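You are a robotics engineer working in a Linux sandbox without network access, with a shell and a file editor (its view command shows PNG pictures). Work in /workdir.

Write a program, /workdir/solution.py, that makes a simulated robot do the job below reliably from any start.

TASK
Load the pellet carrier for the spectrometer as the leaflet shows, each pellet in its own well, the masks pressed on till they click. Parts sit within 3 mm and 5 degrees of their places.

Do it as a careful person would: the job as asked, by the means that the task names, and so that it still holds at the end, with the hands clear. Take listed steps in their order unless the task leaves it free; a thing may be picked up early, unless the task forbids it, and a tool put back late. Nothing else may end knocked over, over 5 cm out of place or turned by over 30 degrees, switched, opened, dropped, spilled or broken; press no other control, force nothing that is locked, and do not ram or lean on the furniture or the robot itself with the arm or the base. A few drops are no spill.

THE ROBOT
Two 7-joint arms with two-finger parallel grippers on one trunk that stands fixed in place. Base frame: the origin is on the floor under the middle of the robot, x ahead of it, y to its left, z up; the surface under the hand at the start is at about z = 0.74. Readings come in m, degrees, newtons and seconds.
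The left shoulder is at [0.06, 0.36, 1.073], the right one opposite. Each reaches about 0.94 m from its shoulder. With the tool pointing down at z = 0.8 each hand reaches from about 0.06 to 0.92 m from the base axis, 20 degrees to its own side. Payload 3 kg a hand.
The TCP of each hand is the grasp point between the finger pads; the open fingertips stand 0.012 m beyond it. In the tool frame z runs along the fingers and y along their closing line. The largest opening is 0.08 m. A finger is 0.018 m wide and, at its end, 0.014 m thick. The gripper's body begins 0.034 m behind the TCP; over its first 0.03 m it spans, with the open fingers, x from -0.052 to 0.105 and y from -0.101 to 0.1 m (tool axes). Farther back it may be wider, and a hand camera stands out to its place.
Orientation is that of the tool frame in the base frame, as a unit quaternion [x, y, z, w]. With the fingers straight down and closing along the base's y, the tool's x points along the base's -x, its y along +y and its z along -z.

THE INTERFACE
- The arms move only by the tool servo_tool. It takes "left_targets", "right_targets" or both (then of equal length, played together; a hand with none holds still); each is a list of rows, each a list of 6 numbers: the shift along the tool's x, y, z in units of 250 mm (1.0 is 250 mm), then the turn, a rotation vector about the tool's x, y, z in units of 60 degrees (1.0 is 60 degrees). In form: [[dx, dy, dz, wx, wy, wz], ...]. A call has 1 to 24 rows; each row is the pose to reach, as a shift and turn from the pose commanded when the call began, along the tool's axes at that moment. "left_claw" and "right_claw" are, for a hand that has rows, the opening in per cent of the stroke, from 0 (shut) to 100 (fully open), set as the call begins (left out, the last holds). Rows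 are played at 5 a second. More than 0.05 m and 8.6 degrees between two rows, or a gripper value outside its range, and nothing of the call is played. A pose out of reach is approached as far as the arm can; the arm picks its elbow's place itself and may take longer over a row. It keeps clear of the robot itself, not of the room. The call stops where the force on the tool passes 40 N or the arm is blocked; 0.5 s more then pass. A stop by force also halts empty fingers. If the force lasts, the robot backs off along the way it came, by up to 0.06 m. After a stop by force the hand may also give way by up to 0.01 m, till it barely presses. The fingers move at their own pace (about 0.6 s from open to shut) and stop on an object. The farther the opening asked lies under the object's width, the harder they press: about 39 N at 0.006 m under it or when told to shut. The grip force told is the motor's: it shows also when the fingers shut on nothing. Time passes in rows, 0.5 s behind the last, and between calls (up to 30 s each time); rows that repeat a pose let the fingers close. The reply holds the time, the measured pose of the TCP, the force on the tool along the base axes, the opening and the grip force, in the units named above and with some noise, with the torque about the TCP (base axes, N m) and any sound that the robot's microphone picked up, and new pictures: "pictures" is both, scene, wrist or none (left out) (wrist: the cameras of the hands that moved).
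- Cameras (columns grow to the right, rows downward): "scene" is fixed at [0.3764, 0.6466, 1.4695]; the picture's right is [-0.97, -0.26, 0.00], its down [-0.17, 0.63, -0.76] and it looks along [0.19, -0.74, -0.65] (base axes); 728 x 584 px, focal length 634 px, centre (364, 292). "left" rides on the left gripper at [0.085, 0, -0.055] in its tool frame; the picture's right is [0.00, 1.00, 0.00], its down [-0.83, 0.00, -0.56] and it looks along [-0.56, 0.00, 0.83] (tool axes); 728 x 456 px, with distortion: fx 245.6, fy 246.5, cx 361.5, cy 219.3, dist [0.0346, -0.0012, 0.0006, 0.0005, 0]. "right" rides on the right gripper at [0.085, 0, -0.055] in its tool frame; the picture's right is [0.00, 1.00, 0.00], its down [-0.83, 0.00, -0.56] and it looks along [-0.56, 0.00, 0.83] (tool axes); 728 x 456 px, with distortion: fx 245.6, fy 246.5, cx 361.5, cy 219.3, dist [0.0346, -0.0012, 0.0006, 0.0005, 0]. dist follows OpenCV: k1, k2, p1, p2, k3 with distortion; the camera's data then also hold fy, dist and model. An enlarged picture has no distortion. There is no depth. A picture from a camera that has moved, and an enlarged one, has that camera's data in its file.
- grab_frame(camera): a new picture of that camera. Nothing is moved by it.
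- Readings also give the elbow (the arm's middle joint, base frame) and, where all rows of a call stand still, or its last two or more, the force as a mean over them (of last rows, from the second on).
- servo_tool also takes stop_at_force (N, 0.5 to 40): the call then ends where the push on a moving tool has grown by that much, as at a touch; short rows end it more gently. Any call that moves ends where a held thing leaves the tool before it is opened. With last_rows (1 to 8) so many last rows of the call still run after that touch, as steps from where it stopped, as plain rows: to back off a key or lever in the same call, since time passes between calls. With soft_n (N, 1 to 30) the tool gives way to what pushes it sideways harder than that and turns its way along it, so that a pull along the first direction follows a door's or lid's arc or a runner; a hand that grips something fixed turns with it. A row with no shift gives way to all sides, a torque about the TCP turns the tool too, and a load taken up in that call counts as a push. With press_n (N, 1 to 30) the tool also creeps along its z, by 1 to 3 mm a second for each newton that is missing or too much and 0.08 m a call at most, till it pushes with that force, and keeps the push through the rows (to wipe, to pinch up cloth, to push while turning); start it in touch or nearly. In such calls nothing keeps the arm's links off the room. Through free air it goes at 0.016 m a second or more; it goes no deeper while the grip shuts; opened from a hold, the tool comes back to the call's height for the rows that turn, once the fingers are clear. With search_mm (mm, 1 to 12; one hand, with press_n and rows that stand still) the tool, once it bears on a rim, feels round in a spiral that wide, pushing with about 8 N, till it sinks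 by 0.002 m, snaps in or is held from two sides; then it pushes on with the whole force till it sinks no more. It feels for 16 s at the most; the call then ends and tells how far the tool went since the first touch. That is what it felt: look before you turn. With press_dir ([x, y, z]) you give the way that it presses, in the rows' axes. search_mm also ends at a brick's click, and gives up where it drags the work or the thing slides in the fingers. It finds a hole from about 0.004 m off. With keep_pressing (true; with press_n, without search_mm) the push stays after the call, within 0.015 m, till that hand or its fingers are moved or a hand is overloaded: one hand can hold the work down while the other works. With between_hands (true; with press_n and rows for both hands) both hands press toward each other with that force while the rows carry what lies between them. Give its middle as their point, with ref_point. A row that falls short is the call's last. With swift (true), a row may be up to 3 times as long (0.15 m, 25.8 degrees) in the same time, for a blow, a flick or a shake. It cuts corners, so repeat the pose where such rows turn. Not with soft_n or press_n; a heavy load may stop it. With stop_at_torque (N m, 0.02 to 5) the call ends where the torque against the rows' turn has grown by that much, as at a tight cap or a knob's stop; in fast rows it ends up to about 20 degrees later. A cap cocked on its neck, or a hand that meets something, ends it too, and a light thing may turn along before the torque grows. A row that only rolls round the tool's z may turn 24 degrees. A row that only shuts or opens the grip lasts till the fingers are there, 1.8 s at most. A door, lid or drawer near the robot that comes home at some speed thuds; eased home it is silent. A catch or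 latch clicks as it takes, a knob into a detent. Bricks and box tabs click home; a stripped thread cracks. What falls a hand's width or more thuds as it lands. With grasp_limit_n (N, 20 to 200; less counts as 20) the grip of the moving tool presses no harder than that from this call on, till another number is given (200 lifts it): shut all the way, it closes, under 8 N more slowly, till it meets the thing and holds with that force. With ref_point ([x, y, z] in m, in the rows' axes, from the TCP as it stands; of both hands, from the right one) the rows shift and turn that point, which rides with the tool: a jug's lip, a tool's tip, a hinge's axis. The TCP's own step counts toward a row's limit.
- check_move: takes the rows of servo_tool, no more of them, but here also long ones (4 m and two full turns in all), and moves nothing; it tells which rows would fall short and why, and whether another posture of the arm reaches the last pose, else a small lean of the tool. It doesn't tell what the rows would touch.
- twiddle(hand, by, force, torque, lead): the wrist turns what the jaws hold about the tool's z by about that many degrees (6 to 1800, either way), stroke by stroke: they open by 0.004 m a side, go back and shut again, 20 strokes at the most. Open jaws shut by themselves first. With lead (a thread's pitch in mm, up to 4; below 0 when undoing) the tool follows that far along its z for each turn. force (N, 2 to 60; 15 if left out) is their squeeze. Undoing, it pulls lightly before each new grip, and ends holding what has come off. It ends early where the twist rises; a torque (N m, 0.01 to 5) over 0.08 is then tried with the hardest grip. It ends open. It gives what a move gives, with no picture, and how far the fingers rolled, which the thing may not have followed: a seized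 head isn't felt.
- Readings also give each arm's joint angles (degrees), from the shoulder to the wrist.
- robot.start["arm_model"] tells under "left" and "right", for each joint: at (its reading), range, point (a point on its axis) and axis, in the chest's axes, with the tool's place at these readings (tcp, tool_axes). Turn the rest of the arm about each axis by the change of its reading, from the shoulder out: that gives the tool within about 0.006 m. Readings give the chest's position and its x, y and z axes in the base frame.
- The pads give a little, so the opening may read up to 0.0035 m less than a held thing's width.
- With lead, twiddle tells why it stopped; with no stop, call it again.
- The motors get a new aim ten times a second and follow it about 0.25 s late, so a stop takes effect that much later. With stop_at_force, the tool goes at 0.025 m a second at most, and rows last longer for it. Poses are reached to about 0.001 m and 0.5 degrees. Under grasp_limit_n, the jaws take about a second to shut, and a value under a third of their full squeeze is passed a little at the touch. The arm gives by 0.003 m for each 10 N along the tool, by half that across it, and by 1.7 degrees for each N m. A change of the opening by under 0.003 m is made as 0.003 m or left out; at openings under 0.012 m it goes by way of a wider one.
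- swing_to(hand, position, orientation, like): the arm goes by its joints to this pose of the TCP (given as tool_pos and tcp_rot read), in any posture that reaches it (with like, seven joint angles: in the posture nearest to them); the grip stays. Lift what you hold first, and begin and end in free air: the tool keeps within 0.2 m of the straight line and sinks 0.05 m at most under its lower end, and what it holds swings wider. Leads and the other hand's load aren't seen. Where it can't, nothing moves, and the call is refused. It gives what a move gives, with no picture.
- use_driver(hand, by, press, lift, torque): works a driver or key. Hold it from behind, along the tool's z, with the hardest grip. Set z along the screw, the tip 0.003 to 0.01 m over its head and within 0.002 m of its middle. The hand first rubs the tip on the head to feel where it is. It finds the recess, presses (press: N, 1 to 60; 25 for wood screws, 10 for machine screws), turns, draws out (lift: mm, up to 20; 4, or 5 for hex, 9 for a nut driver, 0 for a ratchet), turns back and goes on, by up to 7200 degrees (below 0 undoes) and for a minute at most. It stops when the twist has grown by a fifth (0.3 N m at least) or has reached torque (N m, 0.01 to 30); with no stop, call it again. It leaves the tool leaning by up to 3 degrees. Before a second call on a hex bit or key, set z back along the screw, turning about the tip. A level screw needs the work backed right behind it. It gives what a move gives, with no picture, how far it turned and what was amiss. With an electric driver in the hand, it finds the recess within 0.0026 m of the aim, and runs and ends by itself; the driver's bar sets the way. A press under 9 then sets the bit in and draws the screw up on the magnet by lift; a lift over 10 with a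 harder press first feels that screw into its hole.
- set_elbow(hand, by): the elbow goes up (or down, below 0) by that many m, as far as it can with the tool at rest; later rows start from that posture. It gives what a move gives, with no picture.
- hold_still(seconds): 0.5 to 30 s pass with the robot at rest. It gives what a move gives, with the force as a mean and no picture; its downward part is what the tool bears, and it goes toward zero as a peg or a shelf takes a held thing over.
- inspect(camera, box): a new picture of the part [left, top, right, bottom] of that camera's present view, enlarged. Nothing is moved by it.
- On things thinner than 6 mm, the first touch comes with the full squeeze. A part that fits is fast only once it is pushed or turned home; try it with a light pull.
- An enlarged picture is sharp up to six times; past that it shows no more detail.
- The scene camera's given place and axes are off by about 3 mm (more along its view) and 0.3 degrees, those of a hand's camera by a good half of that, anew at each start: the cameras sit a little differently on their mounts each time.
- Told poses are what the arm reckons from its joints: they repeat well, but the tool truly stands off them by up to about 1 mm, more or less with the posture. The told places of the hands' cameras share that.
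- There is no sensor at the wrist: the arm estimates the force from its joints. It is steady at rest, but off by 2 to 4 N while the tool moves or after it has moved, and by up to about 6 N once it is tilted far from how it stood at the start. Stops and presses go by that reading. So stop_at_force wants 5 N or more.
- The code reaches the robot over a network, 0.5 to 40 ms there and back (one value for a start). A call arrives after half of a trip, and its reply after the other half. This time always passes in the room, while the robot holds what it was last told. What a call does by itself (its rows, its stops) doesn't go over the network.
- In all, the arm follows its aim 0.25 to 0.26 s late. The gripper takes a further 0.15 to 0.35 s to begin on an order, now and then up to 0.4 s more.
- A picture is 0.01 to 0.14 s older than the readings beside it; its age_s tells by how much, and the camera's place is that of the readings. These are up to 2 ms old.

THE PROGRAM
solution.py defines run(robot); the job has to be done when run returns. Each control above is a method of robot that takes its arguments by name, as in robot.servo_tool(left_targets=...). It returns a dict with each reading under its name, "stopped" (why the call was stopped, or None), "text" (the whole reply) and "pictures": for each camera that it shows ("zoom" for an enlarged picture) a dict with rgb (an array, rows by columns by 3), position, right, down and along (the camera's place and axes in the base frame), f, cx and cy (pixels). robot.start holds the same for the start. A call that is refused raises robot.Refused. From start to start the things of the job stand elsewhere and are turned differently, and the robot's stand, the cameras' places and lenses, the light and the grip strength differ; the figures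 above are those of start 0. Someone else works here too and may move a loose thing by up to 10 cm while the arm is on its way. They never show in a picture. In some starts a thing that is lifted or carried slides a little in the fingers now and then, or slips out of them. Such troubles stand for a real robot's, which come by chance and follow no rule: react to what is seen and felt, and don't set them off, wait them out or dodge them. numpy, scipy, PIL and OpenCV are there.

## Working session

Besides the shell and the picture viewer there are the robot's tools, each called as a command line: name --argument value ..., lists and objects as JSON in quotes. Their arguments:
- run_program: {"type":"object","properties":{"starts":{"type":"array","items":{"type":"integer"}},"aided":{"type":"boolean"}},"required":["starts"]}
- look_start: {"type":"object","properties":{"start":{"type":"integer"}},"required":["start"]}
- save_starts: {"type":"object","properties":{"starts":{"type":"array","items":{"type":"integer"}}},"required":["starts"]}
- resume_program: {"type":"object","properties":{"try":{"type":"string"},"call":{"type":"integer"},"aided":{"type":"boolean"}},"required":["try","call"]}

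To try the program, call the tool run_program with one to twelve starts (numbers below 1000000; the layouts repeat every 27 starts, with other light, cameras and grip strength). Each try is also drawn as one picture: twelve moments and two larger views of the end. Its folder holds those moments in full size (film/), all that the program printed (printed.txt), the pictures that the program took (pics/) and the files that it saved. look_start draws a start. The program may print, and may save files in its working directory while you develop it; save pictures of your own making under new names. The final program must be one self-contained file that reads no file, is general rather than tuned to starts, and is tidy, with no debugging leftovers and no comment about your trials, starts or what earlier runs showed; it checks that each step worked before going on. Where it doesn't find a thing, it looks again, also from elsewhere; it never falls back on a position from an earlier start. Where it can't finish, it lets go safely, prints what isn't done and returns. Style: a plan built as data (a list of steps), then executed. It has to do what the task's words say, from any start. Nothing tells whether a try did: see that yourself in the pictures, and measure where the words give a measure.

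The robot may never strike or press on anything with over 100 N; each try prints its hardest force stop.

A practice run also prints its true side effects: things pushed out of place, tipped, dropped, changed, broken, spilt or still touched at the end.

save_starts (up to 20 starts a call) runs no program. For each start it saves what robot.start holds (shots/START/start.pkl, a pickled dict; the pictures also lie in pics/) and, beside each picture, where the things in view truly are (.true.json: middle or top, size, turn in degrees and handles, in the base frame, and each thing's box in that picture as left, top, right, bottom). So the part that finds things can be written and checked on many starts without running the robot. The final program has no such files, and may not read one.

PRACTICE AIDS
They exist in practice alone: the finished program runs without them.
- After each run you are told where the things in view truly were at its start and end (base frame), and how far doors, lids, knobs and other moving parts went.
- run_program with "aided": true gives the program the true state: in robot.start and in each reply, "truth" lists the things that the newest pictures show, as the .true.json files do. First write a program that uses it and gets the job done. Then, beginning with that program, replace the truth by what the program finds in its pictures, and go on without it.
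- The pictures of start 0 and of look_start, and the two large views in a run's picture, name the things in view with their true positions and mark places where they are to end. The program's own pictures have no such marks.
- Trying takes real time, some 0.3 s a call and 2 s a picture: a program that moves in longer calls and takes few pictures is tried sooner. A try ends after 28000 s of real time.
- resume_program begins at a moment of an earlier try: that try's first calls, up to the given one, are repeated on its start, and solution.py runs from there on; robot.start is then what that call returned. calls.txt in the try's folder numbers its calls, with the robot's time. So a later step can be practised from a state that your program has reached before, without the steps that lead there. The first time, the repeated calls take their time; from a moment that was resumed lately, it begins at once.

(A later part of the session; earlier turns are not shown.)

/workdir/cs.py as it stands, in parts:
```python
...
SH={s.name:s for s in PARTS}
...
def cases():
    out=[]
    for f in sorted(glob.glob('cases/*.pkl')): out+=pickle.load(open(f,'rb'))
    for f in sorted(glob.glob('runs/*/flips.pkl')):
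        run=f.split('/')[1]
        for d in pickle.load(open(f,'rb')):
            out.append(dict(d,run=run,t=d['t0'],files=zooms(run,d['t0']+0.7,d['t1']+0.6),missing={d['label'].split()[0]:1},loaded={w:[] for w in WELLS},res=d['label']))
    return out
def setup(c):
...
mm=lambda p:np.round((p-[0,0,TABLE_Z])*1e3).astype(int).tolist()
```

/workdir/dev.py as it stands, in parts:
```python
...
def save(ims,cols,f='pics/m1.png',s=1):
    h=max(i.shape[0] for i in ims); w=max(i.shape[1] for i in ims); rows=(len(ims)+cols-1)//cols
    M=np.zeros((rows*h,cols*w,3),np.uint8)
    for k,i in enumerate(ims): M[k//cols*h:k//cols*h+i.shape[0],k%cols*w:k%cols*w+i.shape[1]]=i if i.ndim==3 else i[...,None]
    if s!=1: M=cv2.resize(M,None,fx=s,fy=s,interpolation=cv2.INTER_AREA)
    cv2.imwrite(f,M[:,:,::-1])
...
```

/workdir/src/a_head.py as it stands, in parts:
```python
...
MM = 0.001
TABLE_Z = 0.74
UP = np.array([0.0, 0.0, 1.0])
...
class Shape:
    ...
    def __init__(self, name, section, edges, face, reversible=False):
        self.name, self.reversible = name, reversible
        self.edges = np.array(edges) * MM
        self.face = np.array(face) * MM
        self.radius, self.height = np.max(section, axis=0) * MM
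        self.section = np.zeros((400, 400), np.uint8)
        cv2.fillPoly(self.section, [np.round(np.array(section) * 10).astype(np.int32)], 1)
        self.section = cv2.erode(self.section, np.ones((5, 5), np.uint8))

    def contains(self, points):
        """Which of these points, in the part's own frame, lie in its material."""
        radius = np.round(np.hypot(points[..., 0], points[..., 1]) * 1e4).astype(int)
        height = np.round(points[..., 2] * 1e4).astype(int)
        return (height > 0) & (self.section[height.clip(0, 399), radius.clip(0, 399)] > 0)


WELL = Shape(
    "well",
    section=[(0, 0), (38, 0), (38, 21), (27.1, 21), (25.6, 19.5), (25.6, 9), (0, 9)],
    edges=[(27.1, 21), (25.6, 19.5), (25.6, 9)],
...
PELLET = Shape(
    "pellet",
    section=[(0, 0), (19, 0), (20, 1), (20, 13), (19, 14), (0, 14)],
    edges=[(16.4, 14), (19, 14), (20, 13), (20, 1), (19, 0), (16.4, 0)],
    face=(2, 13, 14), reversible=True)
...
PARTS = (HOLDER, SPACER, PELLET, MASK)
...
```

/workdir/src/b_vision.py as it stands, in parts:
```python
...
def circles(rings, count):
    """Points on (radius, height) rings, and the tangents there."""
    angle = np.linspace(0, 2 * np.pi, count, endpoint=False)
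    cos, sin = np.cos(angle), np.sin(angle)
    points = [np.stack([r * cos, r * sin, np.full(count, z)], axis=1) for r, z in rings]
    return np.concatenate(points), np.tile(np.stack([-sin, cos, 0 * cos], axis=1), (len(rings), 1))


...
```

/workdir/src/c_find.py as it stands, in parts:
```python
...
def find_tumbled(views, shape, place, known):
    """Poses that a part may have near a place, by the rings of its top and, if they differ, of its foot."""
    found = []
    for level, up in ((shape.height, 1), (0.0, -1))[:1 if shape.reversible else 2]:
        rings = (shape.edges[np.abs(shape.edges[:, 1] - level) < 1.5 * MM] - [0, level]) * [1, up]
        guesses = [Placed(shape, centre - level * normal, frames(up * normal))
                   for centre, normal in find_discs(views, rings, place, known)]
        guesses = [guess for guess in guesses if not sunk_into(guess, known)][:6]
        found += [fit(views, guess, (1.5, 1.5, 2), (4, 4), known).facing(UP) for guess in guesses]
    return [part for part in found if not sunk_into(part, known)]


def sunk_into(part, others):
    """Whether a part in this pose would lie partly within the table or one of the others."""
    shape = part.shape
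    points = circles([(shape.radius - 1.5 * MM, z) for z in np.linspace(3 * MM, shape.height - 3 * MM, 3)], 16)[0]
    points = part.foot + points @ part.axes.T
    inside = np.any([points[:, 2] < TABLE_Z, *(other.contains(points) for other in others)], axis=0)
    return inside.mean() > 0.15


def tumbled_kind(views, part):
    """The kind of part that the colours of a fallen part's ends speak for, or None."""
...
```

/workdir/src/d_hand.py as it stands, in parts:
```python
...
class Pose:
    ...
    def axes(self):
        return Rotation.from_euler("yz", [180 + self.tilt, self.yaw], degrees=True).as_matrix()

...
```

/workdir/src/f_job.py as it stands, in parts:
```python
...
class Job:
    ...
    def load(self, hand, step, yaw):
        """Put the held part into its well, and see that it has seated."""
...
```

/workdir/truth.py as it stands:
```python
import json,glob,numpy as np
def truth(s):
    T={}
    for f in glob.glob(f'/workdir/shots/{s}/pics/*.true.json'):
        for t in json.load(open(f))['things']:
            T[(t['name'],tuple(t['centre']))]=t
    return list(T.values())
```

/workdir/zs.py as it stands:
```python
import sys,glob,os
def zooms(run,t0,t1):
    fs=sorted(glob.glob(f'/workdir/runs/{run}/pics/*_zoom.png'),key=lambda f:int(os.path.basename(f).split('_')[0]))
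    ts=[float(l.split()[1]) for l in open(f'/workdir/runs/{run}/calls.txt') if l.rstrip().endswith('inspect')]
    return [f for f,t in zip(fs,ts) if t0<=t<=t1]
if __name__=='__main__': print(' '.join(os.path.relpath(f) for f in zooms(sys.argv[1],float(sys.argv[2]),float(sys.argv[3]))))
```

```bash
cd /workdir && cat dbg.py x3.py ev.sh sb.sh; cat t25.py; grep -n -i "stray" runs/020_start63/log.txt | tail -8
```

```text
# ---- development log
_LOG=open('log.txt','w'); _N=[0]; _T=[0.0]; _JOB=[]
def _l(*a): print('%6.1f'%_T[0],*a,file=_LOG,flush=True)
_r=lambda a,k=1:np.round(np.array(a,float),k).tolist()
_mm=lambda p:_r((np.array(p)-[0,0,TABLE_Z])*1e3)
_fit=fit
def fit(views,guess,shift,turn=(0,0),others=()):
    r=_fit(views,guess,shift,turn,others)
    if len(views)==1 or r.support>0.3: _l('   fit',getattr(views[0],'n','-'),'x%d'%len(views),guess.shape.name,'sup %.2f'%r.support,'d',_r((r.foot-guess.foot)*1e3),'lean %.1f'%r.lean,'at',_mm(r.foot))
    return r
_view=Hand.view
def _v(self,box):
    v=_view(self,box); _N[0]+=1; v.n='p%d'%_N[0]; return v
Hand.view=_v
_note=Hand.note
def _nt(self,R):
    _note(self,R); self.reply=R
    if R['time_s']>0: _T[0]=R['time_s']; _N[0]+=1
Hand.note=_nt
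_play=Hand.play
def _p(self,poses,opening=None,**o):
    ok=None
    try: ok=_play(self,poses,opening,**o); return ok
    finally:
        R=self.reply
        extra={k[:28]:str(v)[:70] for k,v in R.items() if not k.startswith(('left_','right_','chest','time_s','text','pictures','truth','left joints','right joints','stopped in')) and v}
        if extra or not ok or o.get('press_n') or norm(self.pose.position-poses[-1].position)>(0.0017 if o.get('stop_at_force') else 0.003) and len(poses)<20:
            _l('   c%d'%_N[0],self.side[0],len(poses),'err',_r((self.pose.position-poses[-1].position)*1e3),'at',_mm(self.pose.position),'F',_r(R[self.side+'_ft_force']),'gap %.1f'%(self.gap*1e3),extra or '')
Hand.play=_p
def _wrap(name,desc):
    f=getattr(Job,name)
    def g(self,*a,**k):
        _l('c%d'%_N[0],name,desc(self,*a,**k)); _JOB[:]=[self]
        try: return f(self,*a,**k)
        except Exception as e:
            if not getattr(e,'told',0): _l('SETBACK',name,repr(e)[:200]); e.told=1
            raise
    setattr(Job,name,g)
_wrap('grip',lambda s,p,g:'%s %s %s lean %.0f %s yaw %.0f tilt %d aside %d raised %.4f risk %.1f'%(p.kind,p.shape.name,_mm(p.foot),p.lean,g.hand.side,g.yaw,g.tilt,g.aside,g.raised,g.risk))
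_wrap('load',lambda s,h,st,y:'%s %s %.0f'%(st,h.side,y))
_wrap('set_down',lambda s,h,*a:h.side)
_wrap('take_stock',lambda s:'doubts %s'%[_mm(d) for d in s.doubts])
_wrap('search',lambda s,p,b:'%s missing %s'%(_mm(p),dict(s.missing())))
_wrap('count_in',lambda s,p:'%s %s lean %.0f sup %.2f'%(p.kind,_mm(p.middle),p.lean,p.support))
_wrap('advance',lambda s,st:str(st))
_wrap('finish',lambda s,st:str(st))
_cal=Hand.calibrate
def _c(self,v,s):
    r=_cal(self,v,s); _l('calib',self.side,_r(self.mount[:3]*1e3),_r(np.degrees(self.mount[3:]),2),'misfit %.1f'%r); return r
Hand.calibrate=_c
_fp=find_parts
def find_parts(*a,**k):
    r=_fp(*a,**k); _l('found',dict(Counter(p.kind for p in r))); return r
_go=Job.go
def _g(self,hand,goal,opening=None):
    try: _go(self,hand,goal,opening)
    finally: _l('   go',hand.side[0],_r(goal.position,2),round(goal.yaw),round(goal.tilt),'q',[round(x) for x in hand.reply[hand.side+'_joint angles']])
Job.go=_g
_acc=Job.accomplish
def _a(self,step):
    _acc(self,step)
    if step in self.pending: _l('GIVEUP',step); self.pending=[step]
Job.accomplish=_a


# ---- development only: let parts fall at awkward moments
_rng=[None]; _arm=[None]; _LEFT={HOLDER:1,SPACER:2,PELLET:3,MASK:2}; _P=0.5
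_take=Hand.take
def _tk(self,part):
    _take(self,part)
    if _rng[0] is None: _rng[0]=np.random.default_rng(int(self.lens['rgb'].sum())%1000003)
    _arm[0]=part.kind!=STRAY and _rng[0].random()<_P and _LEFT[part.shape]>0
Hand.take=_tk
_lower=Job.lower_into
def _lw(self,hand,step,yaw):
    if _arm[0]:
        _arm[0]=False; _LEFT[step.shape]-=1; r=_rng[0]; c=self.bench.carrier
        foot=c.wells[step.well]
        spot=foot+r.uniform(-0.075,0.075)*c.along+r.normal()*0.025*np.cross(UP,c.along)
        if r.random()<0.35: spot=c.wells[r.choice([w for w in WELLS if w!=step.well])]+r.uniform(0,0.004)*heading(r.uniform(0,360))
        self.travel(hand,Pose(at_height(spot,TRAVEL),yaw))
        _l('INJECT',step,_r((spot-foot)*1e3,0))
        held,hand.held=hand.held,None
        hand.set_fingers(2*held.shape.radius+0.012); hand.set_fingers(0); hand.held=held; hand.play([hand.pose])
    return _lower(self,hand,step,yaw)
Job.lower_into=_lw
#!/bin/bash
# ev.sh NNN: the events of each start of a run
for d in runs/$1_start*; do echo "== $d $(tail -1 $d/printed.txt | cut -c1-150) t=$(tail -1 $d/log.txt | cut -c1-7)"; grep -E "SETBACK|count_in|GIVEUP|INJECT|grip stray" $d/log.txt | sed 's/Setback(//; s/, /,/g' | cut -c1-140; done
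#!/bin/bash
# sb.sh RUN [before] [after] [max]: the log round each setback
grep -m ${4:-9} -B${2:-6} -A${3:-0} SETBACK runs/$1/log.txt | sed 's/np.float64//; s/, /,/g' | cut -c1-210
from cs import *
c=cases()[0]; vs,place,job,known,ch=setup(c)
for v in vs: v.rgb[:]=100; v.fields={}
print(find_tumbled(vs,PELLET,place,known,1)[:0], len(find_tumbled(vs,PELLET,place+[0.5,0,0],known,1)))
698:1663.8 c964 grip stray mask [597.4, -173.1, 48.1] lean 180 right yaw 84 tilt -32 aside 0 raised 0.0000 risk 18.6
722:1739.9 c1003 grip stray mask [474.9, -189.0, 26.1] lean 90 left yaw -93 tilt -32 aside 0 raised 0.0000 risk 12.1
746:1815.4 SETBACK advance Setback('no stray part is in sight and in reach')
774:1901.3 SETBACK advance Setback('no stray part is in sight and in reach')
794:1960.7 SETBACK advance Setback('no stray part is in sight and in reach')
815:2020.4 SETBACK advance Setback('no stray part is in sight and in reach')
836:2080.5 SETBACK advance Setback('no stray part is in sight and in reach')
856:2139.9 SETBACK advance Setback('no stray part is in sight and in reach')
```

```bash
cd /workdir && sed -n 680,775p runs/020_start63/log.txt | grep -v "fit p" | sed 's/, /,/g' | cut -c1-170; cat dev.py; ls cases; (time python mkcases.py 020_start31 020_start38 020_start54 020_start63) 2>&1 | tail -5
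```

```text
1643.8 found {'mask': 3}
1643.8 c956 search [599.1,-173.9,89.7] missing {'mask': 1}
1654.0    go r [0.6,-0.17,0.89] -61 0 q [-7,21,27,122,-15,39,91]
1657.3    go r [0.6,-0.17,0.89] 29 0 q [-24,26,43,122,-26,42,8]
1660.7    go r [0.6,-0.17,0.89] 119 0 q [-37,34,58,121,-40,47,-74]
1663.8    go r [0.6,-0.17,0.89] 209 0 q [-46,46,70,119,-55,56,-155]
1663.8 c964 count_in mask [597.4,-173.1,39.6] lean 180 sup 0.67
1663.8 c964 advance mask in well 2
1663.8 c964 grip stray mask [597.4,-173.1,48.1] lean 180 right yaw 84 tilt -32 aside 0 raised 0.0000 risk 18.6
1676.6    go r [0.6,-0.18,0.83] 84 -32 q [-47,48,56,129,-20,18,-68]
1682.9 c969 set_down right
1686.1    go r [0.48,-0.18,0.83] 88 50 q [11,31,28,121,-49,80,-17]
1694.0 c975 take_stock doubts [[599.1,-173.9,25.0],[477.5,-185.0,0.0]]
1701.2    go l [0.42,0.33,1.03] 0 0 q [-18,-33,23,155,14,57,-7]
1703.5    go l [0.42,0.05,1.03] 0 0 q [-12,-15,51,135,15,55,30]
1705.6    go l [0.68,0.05,1.03] 0 0 q [-6,35,43,85,-25,70,40]
1707.8    go l [0.68,0.33,1.03] 0 0 q [-37,19,44,105,-16,61,13]
1713.2    go r [0.42,-0.45,1.03] 0 0 q [-26,-29,12,153,7,56,-20]
1715.3    go r [0.42,-0.2,1.03] 0 0 q [-12,-29,36,149,20,57,8]
1717.6    go r [0.68,-0.2,1.03] 0 0 q [-19,22,38,100,-14,63,24]
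1719.9    go r [0.68,-0.45,1.03] 0 0 q [-34,17,29,104,-10,61,-2]
1719.9 found {'mask': 3}
1719.9 c995 search [477.5,-185.0,0.0] missing {'mask': 1}
1730.2    go r [0.48,-0.19,0.89] -57 0 q [-15,3,37,146,-4,31,83]
1733.4    go r [0.48,-0.19,0.89] 33 0 q [-25,4,47,146,-5,31,-6]
1736.5    go r [0.48,-0.19,0.89] 123 0 q [-29,4,51,146,-6,31,-96]
1739.9    go r [0.48,-0.19,0.89] 213 0 q [-43,6,64,146,-12,31,-182]
1739.9 c1003 count_in mask [475.1,-180.5,26.2] lean 90 sup 0.41
1739.9 c1003 advance mask in well 2
1739.9 c1003 grip stray mask [474.9,-189.0,26.1] lean 90 left yaw -93 tilt -32 aside 0 raised 0.0000 risk 12.1
1763.4    go l [0.48,-0.18,0.83] -93 -32 q [29,39,25,111,37,12,-82]
1770.5    c1012 l 5 err [0.5,0.2,-6.7] at [476.2,-175.5,83.3] F [-0.7,-0.9,-0.2] gap 7.4 {'stopped': 'stopped in row 4 (left hand): the held thing left the tool; the comm
1770.5 SETBACK advance Setback('the mask has slipped out of the fingers')
1773.1 c1015 take_stock doubts [[599.1,-173.9,25.0],[477.5,-185.0,25.0],[476.2,-175.6,83.6]]
1776.7    go l [0.42,0.33,1.03] 0 0 q [16,-31,-11,155,-7,56,10]
1779.2    go l [0.42,0.05,1.03] 0 0 q [30,-10,11,136,2,54,40]
1781.3    go l [0.68,0.05,1.03] 0 0 q [22,28,5,86,-2,66,28]
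1783.6    go l [0.68,0.33,1.03] 0 0 q [5,15,-2,105,0,61,2]
1789.2    go r [0.42,-0.45,1.03] 0 0 q [-26,-29,12,153,7,55,-20]
1791.3    go r [0.42,-0.2,1.03] 0 0 q [-12,-29,36,149,20,57,8]
1793.6    go r [0.68,-0.2,1.03] 0 0 q [-18,22,37,100,-14,63,24]
1795.9    go r [0.68,-0.45,1.03] 0 0 q [-37,18,31,104,-10,61,-1]
1795.9 found {'mask': 3}
1795.9 c1033 search [476.2,-175.6,83.6] missing {'mask': 1}
1806.0    go r [0.48,-0.18,0.89] -56 0 q [-16,4,40,146,-5,31,84]
1809.1    go r [0.48,-0.18,0.89] 34 0 q [-20,4,43,146,-5,31,-6]
1812.2    go r [0.48,-0.18,0.89] 124 0 q [-32,5,54,146,-9,31,-94]
1815.4    go r [0.48,-0.18,0.89] 214 0 q [-49,10,70,146,-18,32,-177]
1815.4 c1041 count_in mask [525.9,-190.1,25.6] lean 90 sup 0.39
1815.4 c1041 advance mask in well 2
1815.4 SETBACK advance Setback('no stray part is in sight and in reach')
1815.4 c1041 take_stock doubts [[599.1,-173.9,25.0],[477.5,-185.0,25.0],[476.2,-175.6,25.0]]
1836.2    go l [0.42,0.33,1.03] 0 0 q [-18,-33,23,155,14,57,-7]
1838.5    go l [0.42,0.05,1.03] 0 0 q [-12,-15,51,136,14,55,30]
1840.6    go l [0.68,0.05,1.03] 0 0 q [-6,35,43,85,-24,70,40]
1842.9    go l [0.68,0.33,1.03] 0 0 q [-37,20,44,105,-16,62,13]
1848.3    go r [0.42,-0.45,1.03] 0 0 q [-26,-29,12,153,7,55,-20]
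1850.4    go r [0.42,-0.2,1.03] 0 0 q [-12,-29,36,149,20,57,9]
1852.6    go r [0.68,-0.2,1.03] 0 0 q [-17,21,35,100,-14,63,23]
1854.7    go r [0.68,-0.45,1.03] 0 0 q [-35,18,29,104,-10,61,-2]
1854.7 found {'mask': 3}
1854.7 c1062 search [476.2,-175.6,25.0] missing {'mask': 1}
1865.5    go r [0.48,-0.18,0.89] -56 0 q [-14,4,38,146,-4,31,83]
1868.6    go r [0.48,-0.18,0.89] 34 0 q [-25,5,48,146,-7,31,-6]
1871.8    go r [0.48,-0.18,0.89] 124 0 q [-31,5,54,146,-8,31,-94]
1875.1    go r [0.48,-0.18,0.89] 214 0 q [-46,9,69,146,-16,32,-178]
1875.1 c1070 search [477.5,-185.0,25.0] missing {'mask': 1}
1891.7    go r [0.48,-0.19,0.89] -57 0 q [-15,3,37,147,-5,31,84]
1894.8    go r [0.48,-0.19,0.89] 33 0 q [-27,4,49,147,-6,31,-6]
1898.0    go r [0.48,-0.19,0.89] 123 0 q [-32,5,54,146,-7,31,-94]
1901.3    go r [0.48,-0.19,0.89] 213 0 q [-45,7,66,146,-12,32,-181]
1901.3 c1079 count_in mask [525.7,-190.0,26.0] lean 90 sup 0.46
1901.3 c1079 advance mask in well 2
1901.3 SETBACK advance Setback('no stray part is in sight and in reach')
1901.3 c1079 take_stock doubts [[599.1,-173.9,25.0],[477.5,-185.0,25.0]]
import json,glob,sys,time,numpy as np,cv2
np.set_printoptions(suppress=True,linewidth=170,precision=4)
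import os
src=''.join(open(f).read() for f in sorted(glob.glob('/workdir/src/[a-z]_*.py')))
exec(compile(src,'sol','exec'))
from truth import truth
def pic(f):
    d=json.load(open(f[:-4]+'.json')); d['rgb']=cv2.imread(f)[:,:,::-1].copy(); return d
def draw(v,parts,others=(),scale=1):
    im=cv2.resize(v.rgb,None,fx=scale,fy=scale,interpolation=cv2.INTER_CUBIC)
    for p in parts:
        pts,_=v.outline(p,others)
        for u in v.project(p.foot+pts@p.axes.T): cv2.circle(im,(int((u[0]+.5)*scale),int((u[1]+.5)*scale)),1,(255,0,255),-1)
    return im
def save(ims,cols,f='pics/m1.png',s=1):
    h=max(i.shape[0] for i in ims); w=max(i.shape[1] for i in ims); rows=(len(ims)+cols-1)//cols
    M=np.zeros((rows*h,cols*w,3),np.uint8)
    for k,i in enumerate(ims): M[k//cols*h:k//cols*h+i.shape[0],k%cols*w:k%cols*w+i.shape[1]]=i if i.ndim==3 else i[...,None]
    if s!=1: M=cv2.resize(M,None,fx=s,fy=s,interpolation=cv2.INTER_AREA)
    cv2.imwrite(f,M[:,:,::-1])
NAME={'steel holder':'holder','spacer ring':'spacer','iron ore pellet':'red','limestone pellet':'white','bauxite pellet':'orange','manganese ore pellet':'black','copper ore pellet':'green'}
014_start3.pkl
014_start4.pkl
014_start7.pkl
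014_start8.pkl
017_start12.pkl
017_start13.pkl
017_start27.pkl
017_start28.pkl
[('020_start31', 26), ('020_start38', 19), ('020_start54', 17), ('020_start63', 25)]

real	4m58.704s
user	8m24.239s
sys	0m16.991s
```

```bash
cd /workdir && cat t8.py | head -40; python - <<'E'
from cs import *
C=cases()
for i,c in enumerate(C):
    if c['run'].startswith('020') and c['res']: print(i,c['run'],c['t'],c['missing'],c['res'])
E
```

```text
from dev import *
import pickle
class FR:
    def __init__(s,n): s.start=pickle.load(open(f'shots/{n}/start.pkl','rb'))
SH={s.name:s for s in PARTS}
def bench(s):
    P,C,L=pickle.load(open('worlds.pkl','rb'))[s]
    b=Bench(); b.carrier=Carrier(**C); b.leaflets=[Leaflet(**l) for l in L]; b.loose=[Placed(**(p|{'shape':SH[p['shape']]})) for p in P]
    return b,[Hand(FR(s),k) for k in ('left','right')]
if __name__=='__main__':
  for s in range(12):
    b,H=bench(s); t0=time.time(); o=[]
    for p in list(b.loose):
        g=b.best_grasp(p,H)
        if not g: o.append((p.kind,np.round(p.foot[:2],3).tolist(),'NONE')); continue
        if g.risk>7: o.append((p.kind,np.round(p.foot[:2],3).tolist(),g.hand.side,round(g.yaw),g.tilt,g.aside,'room %.0f spare %.0f'%(b.room(g.hand,g.pose(p),g.opening(p))*1e3,g.hand.spare_reach(g.pose(p))*1e3)))
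        if g.tilt:
            b.loose.remove(p); sp=next(b.free_spots(p,g,[H[1] if b.loading_yaw(H[1],5) else H[0]]),None); b.loose.insert(0,p)
            if not sp: o.append('NO SPOT')
            else:
                hh=g.hand; hh.pose=g.pose(p).at(TRAVEL); b.loose.remove(p); goal=sp[1].pose(sp[0]).at(TRAVEL); r=b.route(hh,goal); 
                m=min(b.room(hh,q,STROKE) for a,c in zip([hh.pose]+r,r) for q in a.steps_to(c,0.01)); b.loose.insert(0,p)
                if m<0.008 or len(r)>1: o.append(('   route',p.kind,len(r),round(m*1e3),np.round(sp[0].foot[:2],2).tolist()))
    print(s,round(time.time()-t0,1),[[None if (y:=b.loading_yaw(h,w)) is None else round(y) for w in WELLS] for h in H],[(np.round((l.middle-b.carrier.middle)[:2],2).tolist()) for l in b.leaflets]); [print('     ',x) for x in o]
133 020_start31 128.0 {'holder': 1} holder [622.0, 125.8, 36.6] lean 0 sup 0.55
137 020_start31 551.4 {'spacer': 1} spacer [647.5, -140.8, 40.7] lean 23 sup 0.60
141 020_start31 1047.2 {'white': 1} white [625.5, 109.1, 42.0] lean 63 sup 0.57
144 020_start31 1291.3 {'orange': 1} orange [648.7, 64.6, 52.3] lean 0 sup 0.63
147 020_start31 1489.5 {'orange': 1} orange [636.0, -65.0, 45.1] lean 1 sup 0.61
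150 020_start31 1755.2 {'mask': 1} mask [639.3, -144.5, 40.2] lean 144 sup 0.60
151 020_start31 1833.8 {'mask': 1} mask [658.1, -288.4, 25.2] lean 90 sup 0.51
154 020_start31 2056.7 {'mask': 1} mask [647.2, -4.7, 39.8] lean 180 sup 0.70
155 020_start31 2139.0 {} mask [532.2, -39.1, 7.1] lean 179 sup 0.69
156 020_start31 2217.0 {'mask': 1} mask [532.5, -39.2, 25.0] lean 90 sup 0.51
160 020_start38 150.9 {'holder': 1} holder [647.5, 180.5, 33.8] lean 90 sup 0.44
163 020_start38 485.9 {'spacer': 1} spacer [654.3, 225.5, 43.1] lean 0 sup 0.65
167 020_start38 914.5 {'red': 1} red [647.7, 44.8, 38.2] lean 1 sup 0.61
168 020_start38 985.2 {'red': 1} red [648.0, 44.7, 37.9] lean 1 sup 0.61
169 020_start38 1061.1 {'red': 1} red [648.3, 44.3, 37.7] lean 1 sup 0.60
170 020_start38 1135.7 {'red': 1} red [651.5, 47.5, 38.0] lean 1 sup 0.65
171 020_start38 1204.9 {'red': 1} red [663.4, 40.9, 37.9] lean 1 sup 0.63
172 020_start38 1276.5 {'red': 1} red [663.3, 41.6, 38.1] lean 0 sup 0.63
173 020_start38 1349.6 {'red': 1} red [665.2, 44.0, 38.1] lean 0 sup 0.65
174 020_start38 1421.8 {'red': 1} red [677.3, 42.1, 38.0] lean 0 sup 0.61
175 020_start38 1494.5 {'red': 1} red [689.1, 40.5, 38.2] lean 3 sup 0.55
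177 020_start38 1591.6 {'red': 1} red [690.3, 42.7, 41.0] lean 11 sup 0.41
178 020_start54 153.7 {'holder': 1} holder [614.3, -167.1, 23.7] lean 1 sup 0.50
179 020_start54 367.5 {'spacer': 1} spacer [614.1, -167.5, 20.8] lean 1 sup 0.61
180 020_start54 439.0 {'spacer': 1} spacer [629.6, -12.3, 47.0] lean 15 sup 0.62
182 020_start54 723.4 {'red': 1} red [615.5, -235.9, 37.4] lean 9 sup 0.41
183 020_start54 798.8 {'red': 1} red [613.7, -235.0, 37.5] lean 0 sup 0.63
184 020_start54 867.6 {'red': 1} red [612.9, -235.4, 37.5] lean 0 sup 0.59
185 020_start54 937.8 {'red': 1} red [623.0, -236.4, 37.4] lean 0 sup 0.62
186 020_start54 1007.0 {'red': 1} red [631.1, -233.1, 37.6] lean 6 sup 0.51
187 020_start54 1079.6 {'red': 1} red [642.9, -233.9, 37.9] lean 3 sup 0.57
188 020_start54 1149.7 {'red': 1} red [652.3, -229.7, 37.4] lean 2 sup 0.59
189 020_start54 1219.4 {'red': 1} red [663.6, -229.0, 37.4] lean 1 sup 0.61
192 020_start54 1340.5 {'red': 1} red [674.5, -227.8, 39.3] lean 15 sup 0.41
193 020_start54 1423.0 {'red': 1, 'white': 1} red [672.5, -228.9, 39.0] lean 15 sup 0.42
194 020_start54 1503.5 {'red': 1, 'white': 1, 'orange': 1} red [678.5, -224.0, 37.9] lean 0 sup 0.60
195 020_start63 136.5 {'holder': 1} holder [597.1, -241.6, 24.6] lean 1 sup 0.56
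197 020_start63 440.5 {'spacer': 1} spacer [647.7, -162.9, 20.1] lean 51 sup 0.65
201 020_start63 854.0 {'white': 1} white [626.0, -8.3, 37.2] lean 30 sup 0.59
204 020_start63 1040.8 {'white': 1} white [610.3, 29.6, 52.0] lean 0 sup 0.59
207 020_start63 1379.4 {'mask': 1} mask [605.7, -243.9, 42.1] lean 147 sup 0.63
208 020_start63 1462.6 {'mask': 1} mask [657.6, -346.0, 24.8] lean 90 sup 0.37
211 020_start63 1643.8 {'mask': 1} mask [597.4, -173.1, 39.6] lean 180 sup 0.67
212 020_start63 1719.9 {'mask': 1} mask [475.1, -180.5, 26.2] lean 90 sup 0.41
213 020_start63 1795.9 {'mask': 1} mask [525.9, -190.1, 25.6] lean 90 sup 0.39
215 020_start63 1875.1 {'mask': 1} mask [525.7, -190.0, 26.0] lean 90 sup 0.46
216 020_start63 1940.9 {'mask': 1} mask [525.8, -190.0, 25.8] lean 90 sup 0.46
217 020_start63 2000.5 {'mask': 1} mask [525.8, -190.1, 26.1] lean 90 sup 0.44
218 020_start63 2060.5 {'mask': 1} mask [525.8, -190.2, 25.6] lean 90 sup 0.46
219 020_start63 2120.0 {'mask': 1} mask [525.5, -190.0, 25.4] lean 90 sup 0.40
```

```bash
cd /workdir && cat > t26.py <<'E'
import os; os.environ['OMP_NUM_THREADS']='1'; os.environ['OPENBLAS_NUM_THREADS']='1'
from cs import *
from multiprocessing import Pool
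import re,ast
cv2.setNumThreads(0)
C=cases()
def core(shape):
    cells=np.argwhere(cv2.erode(shape.section,np.ones((11,11),np.uint8)))
    r=np.random.default_rng(0); z,rad=(cells[r.integers(len(cells),size=300)]*1e-4).T; a=r.uniform(0,2*np.pi,300)
    return np.c_[rad*np.cos(a),rad*np.sin(a),z]
CORE={s:core(s) for s in PARTS}
def share(p,known):
    pts=p.foot+CORE[p.shape]@p.axes.T
    return np.any([pts[:,2]<TABLE_Z,*(o.contains(pts) for o in known)],axis=0).mean()
def one(i):
    c=C[i]; vs,place,job,known,ch=setup(c); out=[]
    shapes={SH.get(k,PELLET) for k in c['missing']}
    if not shapes: shapes={PARTS[min(3,sum(map(len,c['loaded'].values()))//5)]}
    for sh in shapes:
        for p in sorted(find_tumbled(vs,sh,place,known),key=lambda p:-p.support)[:12]:
            if p.support>0.33: out.append((round(p.support,2),sh.name,mm(p.middle),round(p.lean),tumbled_kind(vs,p),round(share(p,known),2),p.foot,p.axes))
    return i,out
if __name__=='__main__':
    R=Pool(2).map(one,[i for i,c in enumerate(C) if c['res']],1); pickle.dump(R,open('t26.pkl','wb'))
E
time python t26.py; python - <<'E'
from cs import *
C=cases(); R=pickle.load(open('t26.pkl','rb'))
sh=[]
for i,out in R:
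    out=sorted(out,key=lambda o:-o[0])
    if not out: print(i,'none',C[i]['res']); continue
    sh.append(out[0][5])
    if out[0][5]>0.04: print(i,C[i]['run'],C[i]['res'],*['| '+str(o[:6]) for o in out[:3]])
print(sorted(sh))
E
```

```text
4 014_start3 holder [565.4, -10.7, 35.1] lean 0 sup 0.51 | (0.51, 'holder', [565, -11, 35], 0, 'holder', np.float64(0.05)) | (0.42, 'holder', [565, -12, 31], 171, 'holder', np.float64(0.0)) | (0.41, 'holder', [566, -11, 32], 172, 'holder', np.float64(0.01))
7 014_start3 holder [594.5, -97.9, 23.2] lean 0 sup 0.52 | (0.52, 'holder', [594, -98, 23], 0, 'holder', np.float64(0.14)) | (0.52, 'holder', [594, -98, 23], 0, 'holder', np.float64(0.14)) | (0.38, 'holder', [595, -97, 24], 14, 'holder', np.float64(0.08))
37 014_start8 holder [597.2, 162.9, 23.2] lean 0 sup 0.54 | (0.53, 'holder', [597, 163, 23], 0, 'holder', np.float64(0.14)) | (0.53, 'holder', [597, 163, 23], 0, 'holder', np.float64(0.14)) | (0.4, 'holder', [598, 162, 23], 12, 'holder', np.float64(0.15))
38 014_start8 holder [597.3, 94.9, 23.2] lean 1 sup 0.51 | (0.51, 'holder', [597, 95, 23], 1, 'holder', np.float64(0.13)) | (0.4, 'holder', [598, 95, 23], 11, 'holder', np.float64(0.14))
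42 014_start8 holder [598.0, -41.5, 23.1] lean 1 sup 0.54 | (0.54, 'holder', [598, -42, 23], 1, 'holder', np.float64(0.15)) | (0.51, 'holder', [598, -41, 23], 3, 'holder', np.float64(0.12))
55 none black [597.9, 83.8, 37.2] lean 175 sup 0.54
59 none black [596.4, 82.8, 37.5] lean 171 sup 0.55
81 017_start13 mask [612.5, 155.1, 44.0] lean 14 sup 0.61 | (0.68, 'mask', [612, 155, 43], 167, 'mask', np.float64(0.24)) | (0.61, 'mask', [612, 155, 44], 13, 'mask', np.float64(0.02)) | (0.34, 'mask', [612, 154, 43], 166, 'mask', np.float64(0.24))
84 017_start13 mask [611.0, 84.5, 40.2] lean 0 sup 0.61 | (0.66, 'mask', [611, 84, 39], 180, 'mask', np.float64(0.26)) | (0.61, 'mask', [611, 84, 40], 0, 'mask', np.float64(0.0))
88 none black [726.1, -351.0, 6.5] lean 0 sup 0.62
121 017_start28 white [592.6, 20.0, 50.9] lean 0 sup 0.64 | (0.65, 'pellet', [593, 20, 51], 0, 'white', np.float64(0.07)) | (0.64, 'pellet', [593, 20, 51], 0, 'white', np.float64(0.07)) | (0.47, 'pellet', [593, 20, 51], 7, 'white', np.float64(0.06))
150 020_start31 mask [639.3, -144.5, 40.2] lean 144 sup 0.60 | (0.59, 'mask', [639, -145, 40], 144, 'mask', np.float64(0.22)) | (0.59, 'mask', [640, -145, 41], 144, 'mask', np.float64(0.21)) | (0.55, 'mask', [639, -145, 41], 36, 'mask', np.float64(0.0))
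154 020_start31 mask [647.2, -4.7, 39.8] lean 180 sup 0.70 | (0.7, 'mask', [647, -5, 40], 180, 'mask', np.float64(0.28)) | (0.59, 'mask', [647, -5, 41], 0, 'mask', np.float64(0.01)) | (0.58, 'mask', [647, -5, 41], 0, 'mask', np.float64(0.01))
155 020_start31 mask [532.2, -39.1, 7.1] lean 179 sup 0.69 | (0.69, 'mask', [532, -39, 7], 179, 'mask', np.float64(0.2))
178 020_start54 holder [614.3, -167.1, 23.7] lean 1 sup 0.50 | (0.5, 'holder', [614, -167, 24], 1, 'holder', np.float64(0.06))
179 020_start54 spacer [614.1, -167.5, 20.8] lean 1 sup 0.61 | (0.62, 'spacer', [614, -167, 21], 1, 'spacer', np.float64(0.07))
207 020_start63 mask [605.7, -243.9, 42.1] lean 147 sup 0.63 | (0.63, 'mask', [606, -244, 42], 147, 'mask', np.float64(0.24)) | (0.61, 'mask', [606, -244, 42], 147, 'mask', np.float64(0.23)) | (0.57, 'mask', [606, -244, 43], 33, 'mask', np.float64(0.0))
211 020_start63 mask [597.4, -173.1, 39.6] lean 180 sup 0.67 | (0.66, 'mask', [597, -173, 40], 180, 'mask', np.float64(0.25)) | (0.62, 'mask', [597, -173, 41], 0, 'mask', np.float64(0.0)) | (0.62, 'mask', [597, -173, 41], 0, 'mask', np.float64(0.0))
[np.float64(0.0), np.float64(0.0), np.float64(0.0), np.float64(0.0), np.float64(0.0), np.float64(0.0), np.float64(0.0), np.float64(0.0), np.float64(0.0), np.float64(0.0), np.float64(0.0), np.float64(0.0), np.float64(0.0), np.float64(0.0), np.float64(0.0), np.float64(0.0), np.float64(0.0), np.float64(0.0), np.float64(0.0), np.float64(0.0), np.float64(0.0), np.float64(0.0), np.float64(0.0), np.float64(0.0), np.float64(0.0), np.float64(0.0), np.float64(0.0), np.float64(0.0), np.float64(0.0), np.float64(0.0), np.float64(0.0), np.float64(0.0), np.float64(0.0), np.float64(0.0), np.float64(0.0), np.float64(0.0), np.float64(0.0), np.float64(0.0), np.float64(0.0), np.float64(0.0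), np.float64(0.0), np.float64(0.0), np.float64(0.0), np.float64(0.0), np.float64(0.0), np.float64(0.0), np.float64(0.0), np.float64(0.0), np.float64(0.0), np.float64(0.0), np.float64(0.0), np.float64(0.0), np.float64(0.0), np.float64(0.0), np.float64(0.0), np.float64(0.0), np.float64(0.0), np.float64(0.0), np.float64(0.0), np.float64(0.01), np.float64(0.01), np.float64(0.01), np.float64(0.01), np.float64(0.01), np.float64(0.01), np.float64(0.01), np.float64(0.01), np.float64(0.01), np.float64(0.01), np.float64(0.02), np.float64(0.02), np.float64(0.02), np.float64(0.03), np.float64(0.03), np.float64(0.03), np.float64(0.03), np.float64(0.04), np.float64(0.04), np.float64(0.04), np.float64(0.04), np.float64(0.04), np.float64(0.05), np.float64(0.06), np.float64(0.07), np.float64(0.07), np.float64(0.13), np.float64(0.14), np.float64(0.14), np.float64(0.15), np.float64(0.2), np.float64(0.22), np.float64(0.24), np.float64(0.24), np.float64(0.25), np.float64(0.26), np.float64(0.28)]
real	5m16.020s
user	9m53.191s
sys	0m27.198s
```

```bash
cd /workdir && python - <<'E'
import re
def sub(f,a,b):
    s=open(f).read(); assert s.count(a)==1,(f,a,s.count(a)); open(f,'w').write(s.replace(a,b))
sub('src/a_head.py','''        self.section = cv2.erode(self.section, np.ones((5, 5), np.uint8))

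''','''        self.section = cv2.erode(self.section, np.ones((5, 5), np.uint8))

    @cached_property
    def material(self):
        """Points spread through its material, in its own frame."""
        cells = np.argwhere(cv2.erode(self.section, np.ones((11, 11), np.uint8)))
        random = np.random.default_rng(0)
        height, radius = random.choice(cells, 300).T * 1e-4
        angle = random.uniform(0, 2 * np.pi, 300)
        return np.c_[radius * np.cos(angle), radius * np.sin(angle), height]

''')
sub('src/c_find.py','''def sunk_into(part, others):
    """Whether a part in this pose would lie partly within the table or one of the others."""
    shape = part.shape
    points = circles([(shape.radius - 1.5 * MM, z) for z in np.linspace(3 * MM, shape.height - 3 * MM, 3)], 16)[0]
    points = part.foot + points @ part.axes.T
    inside = np.any([points[:, 2] < TABLE_Z, *(other.contains(points) for other in others)], axis=0)
    return inside.mean() > 0.15
''','''def sunk_into(part, others, share=0.12):
    """Whether, give or take a millimetre, over this share of a part lies within the table or the others."""
    points = part.foot + part.shape.material @ part.axes.T + MM * UP
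    return np.any([points[:, 2] < TABLE_Z, *(other.contains(points) for other in others)], axis=0).mean() > share
''')
sub('src/c_find.py','if not sunk_into(guess, known)][:6]','if not sunk_into(guess, known, 0.2)][:6]')
E
python - <<'E'
from cs import *
C=cases()
ims=[cv2.imread(f)[:,:,::-1] for i in (154,155) for f in C[i]['files']]
print([i.shape for i in ims]); save(ims,4,s=0.6)
E
(time python t23.py) 2>&1 | tail -3 > t23.out &
```

```text
[(453, 728, 3), (453, 728, 3), (453, 728, 3), (453, 728, 3), (453, 728, 3), (453, 728, 3), (453, 728, 3), (453, 728, 3)]
```

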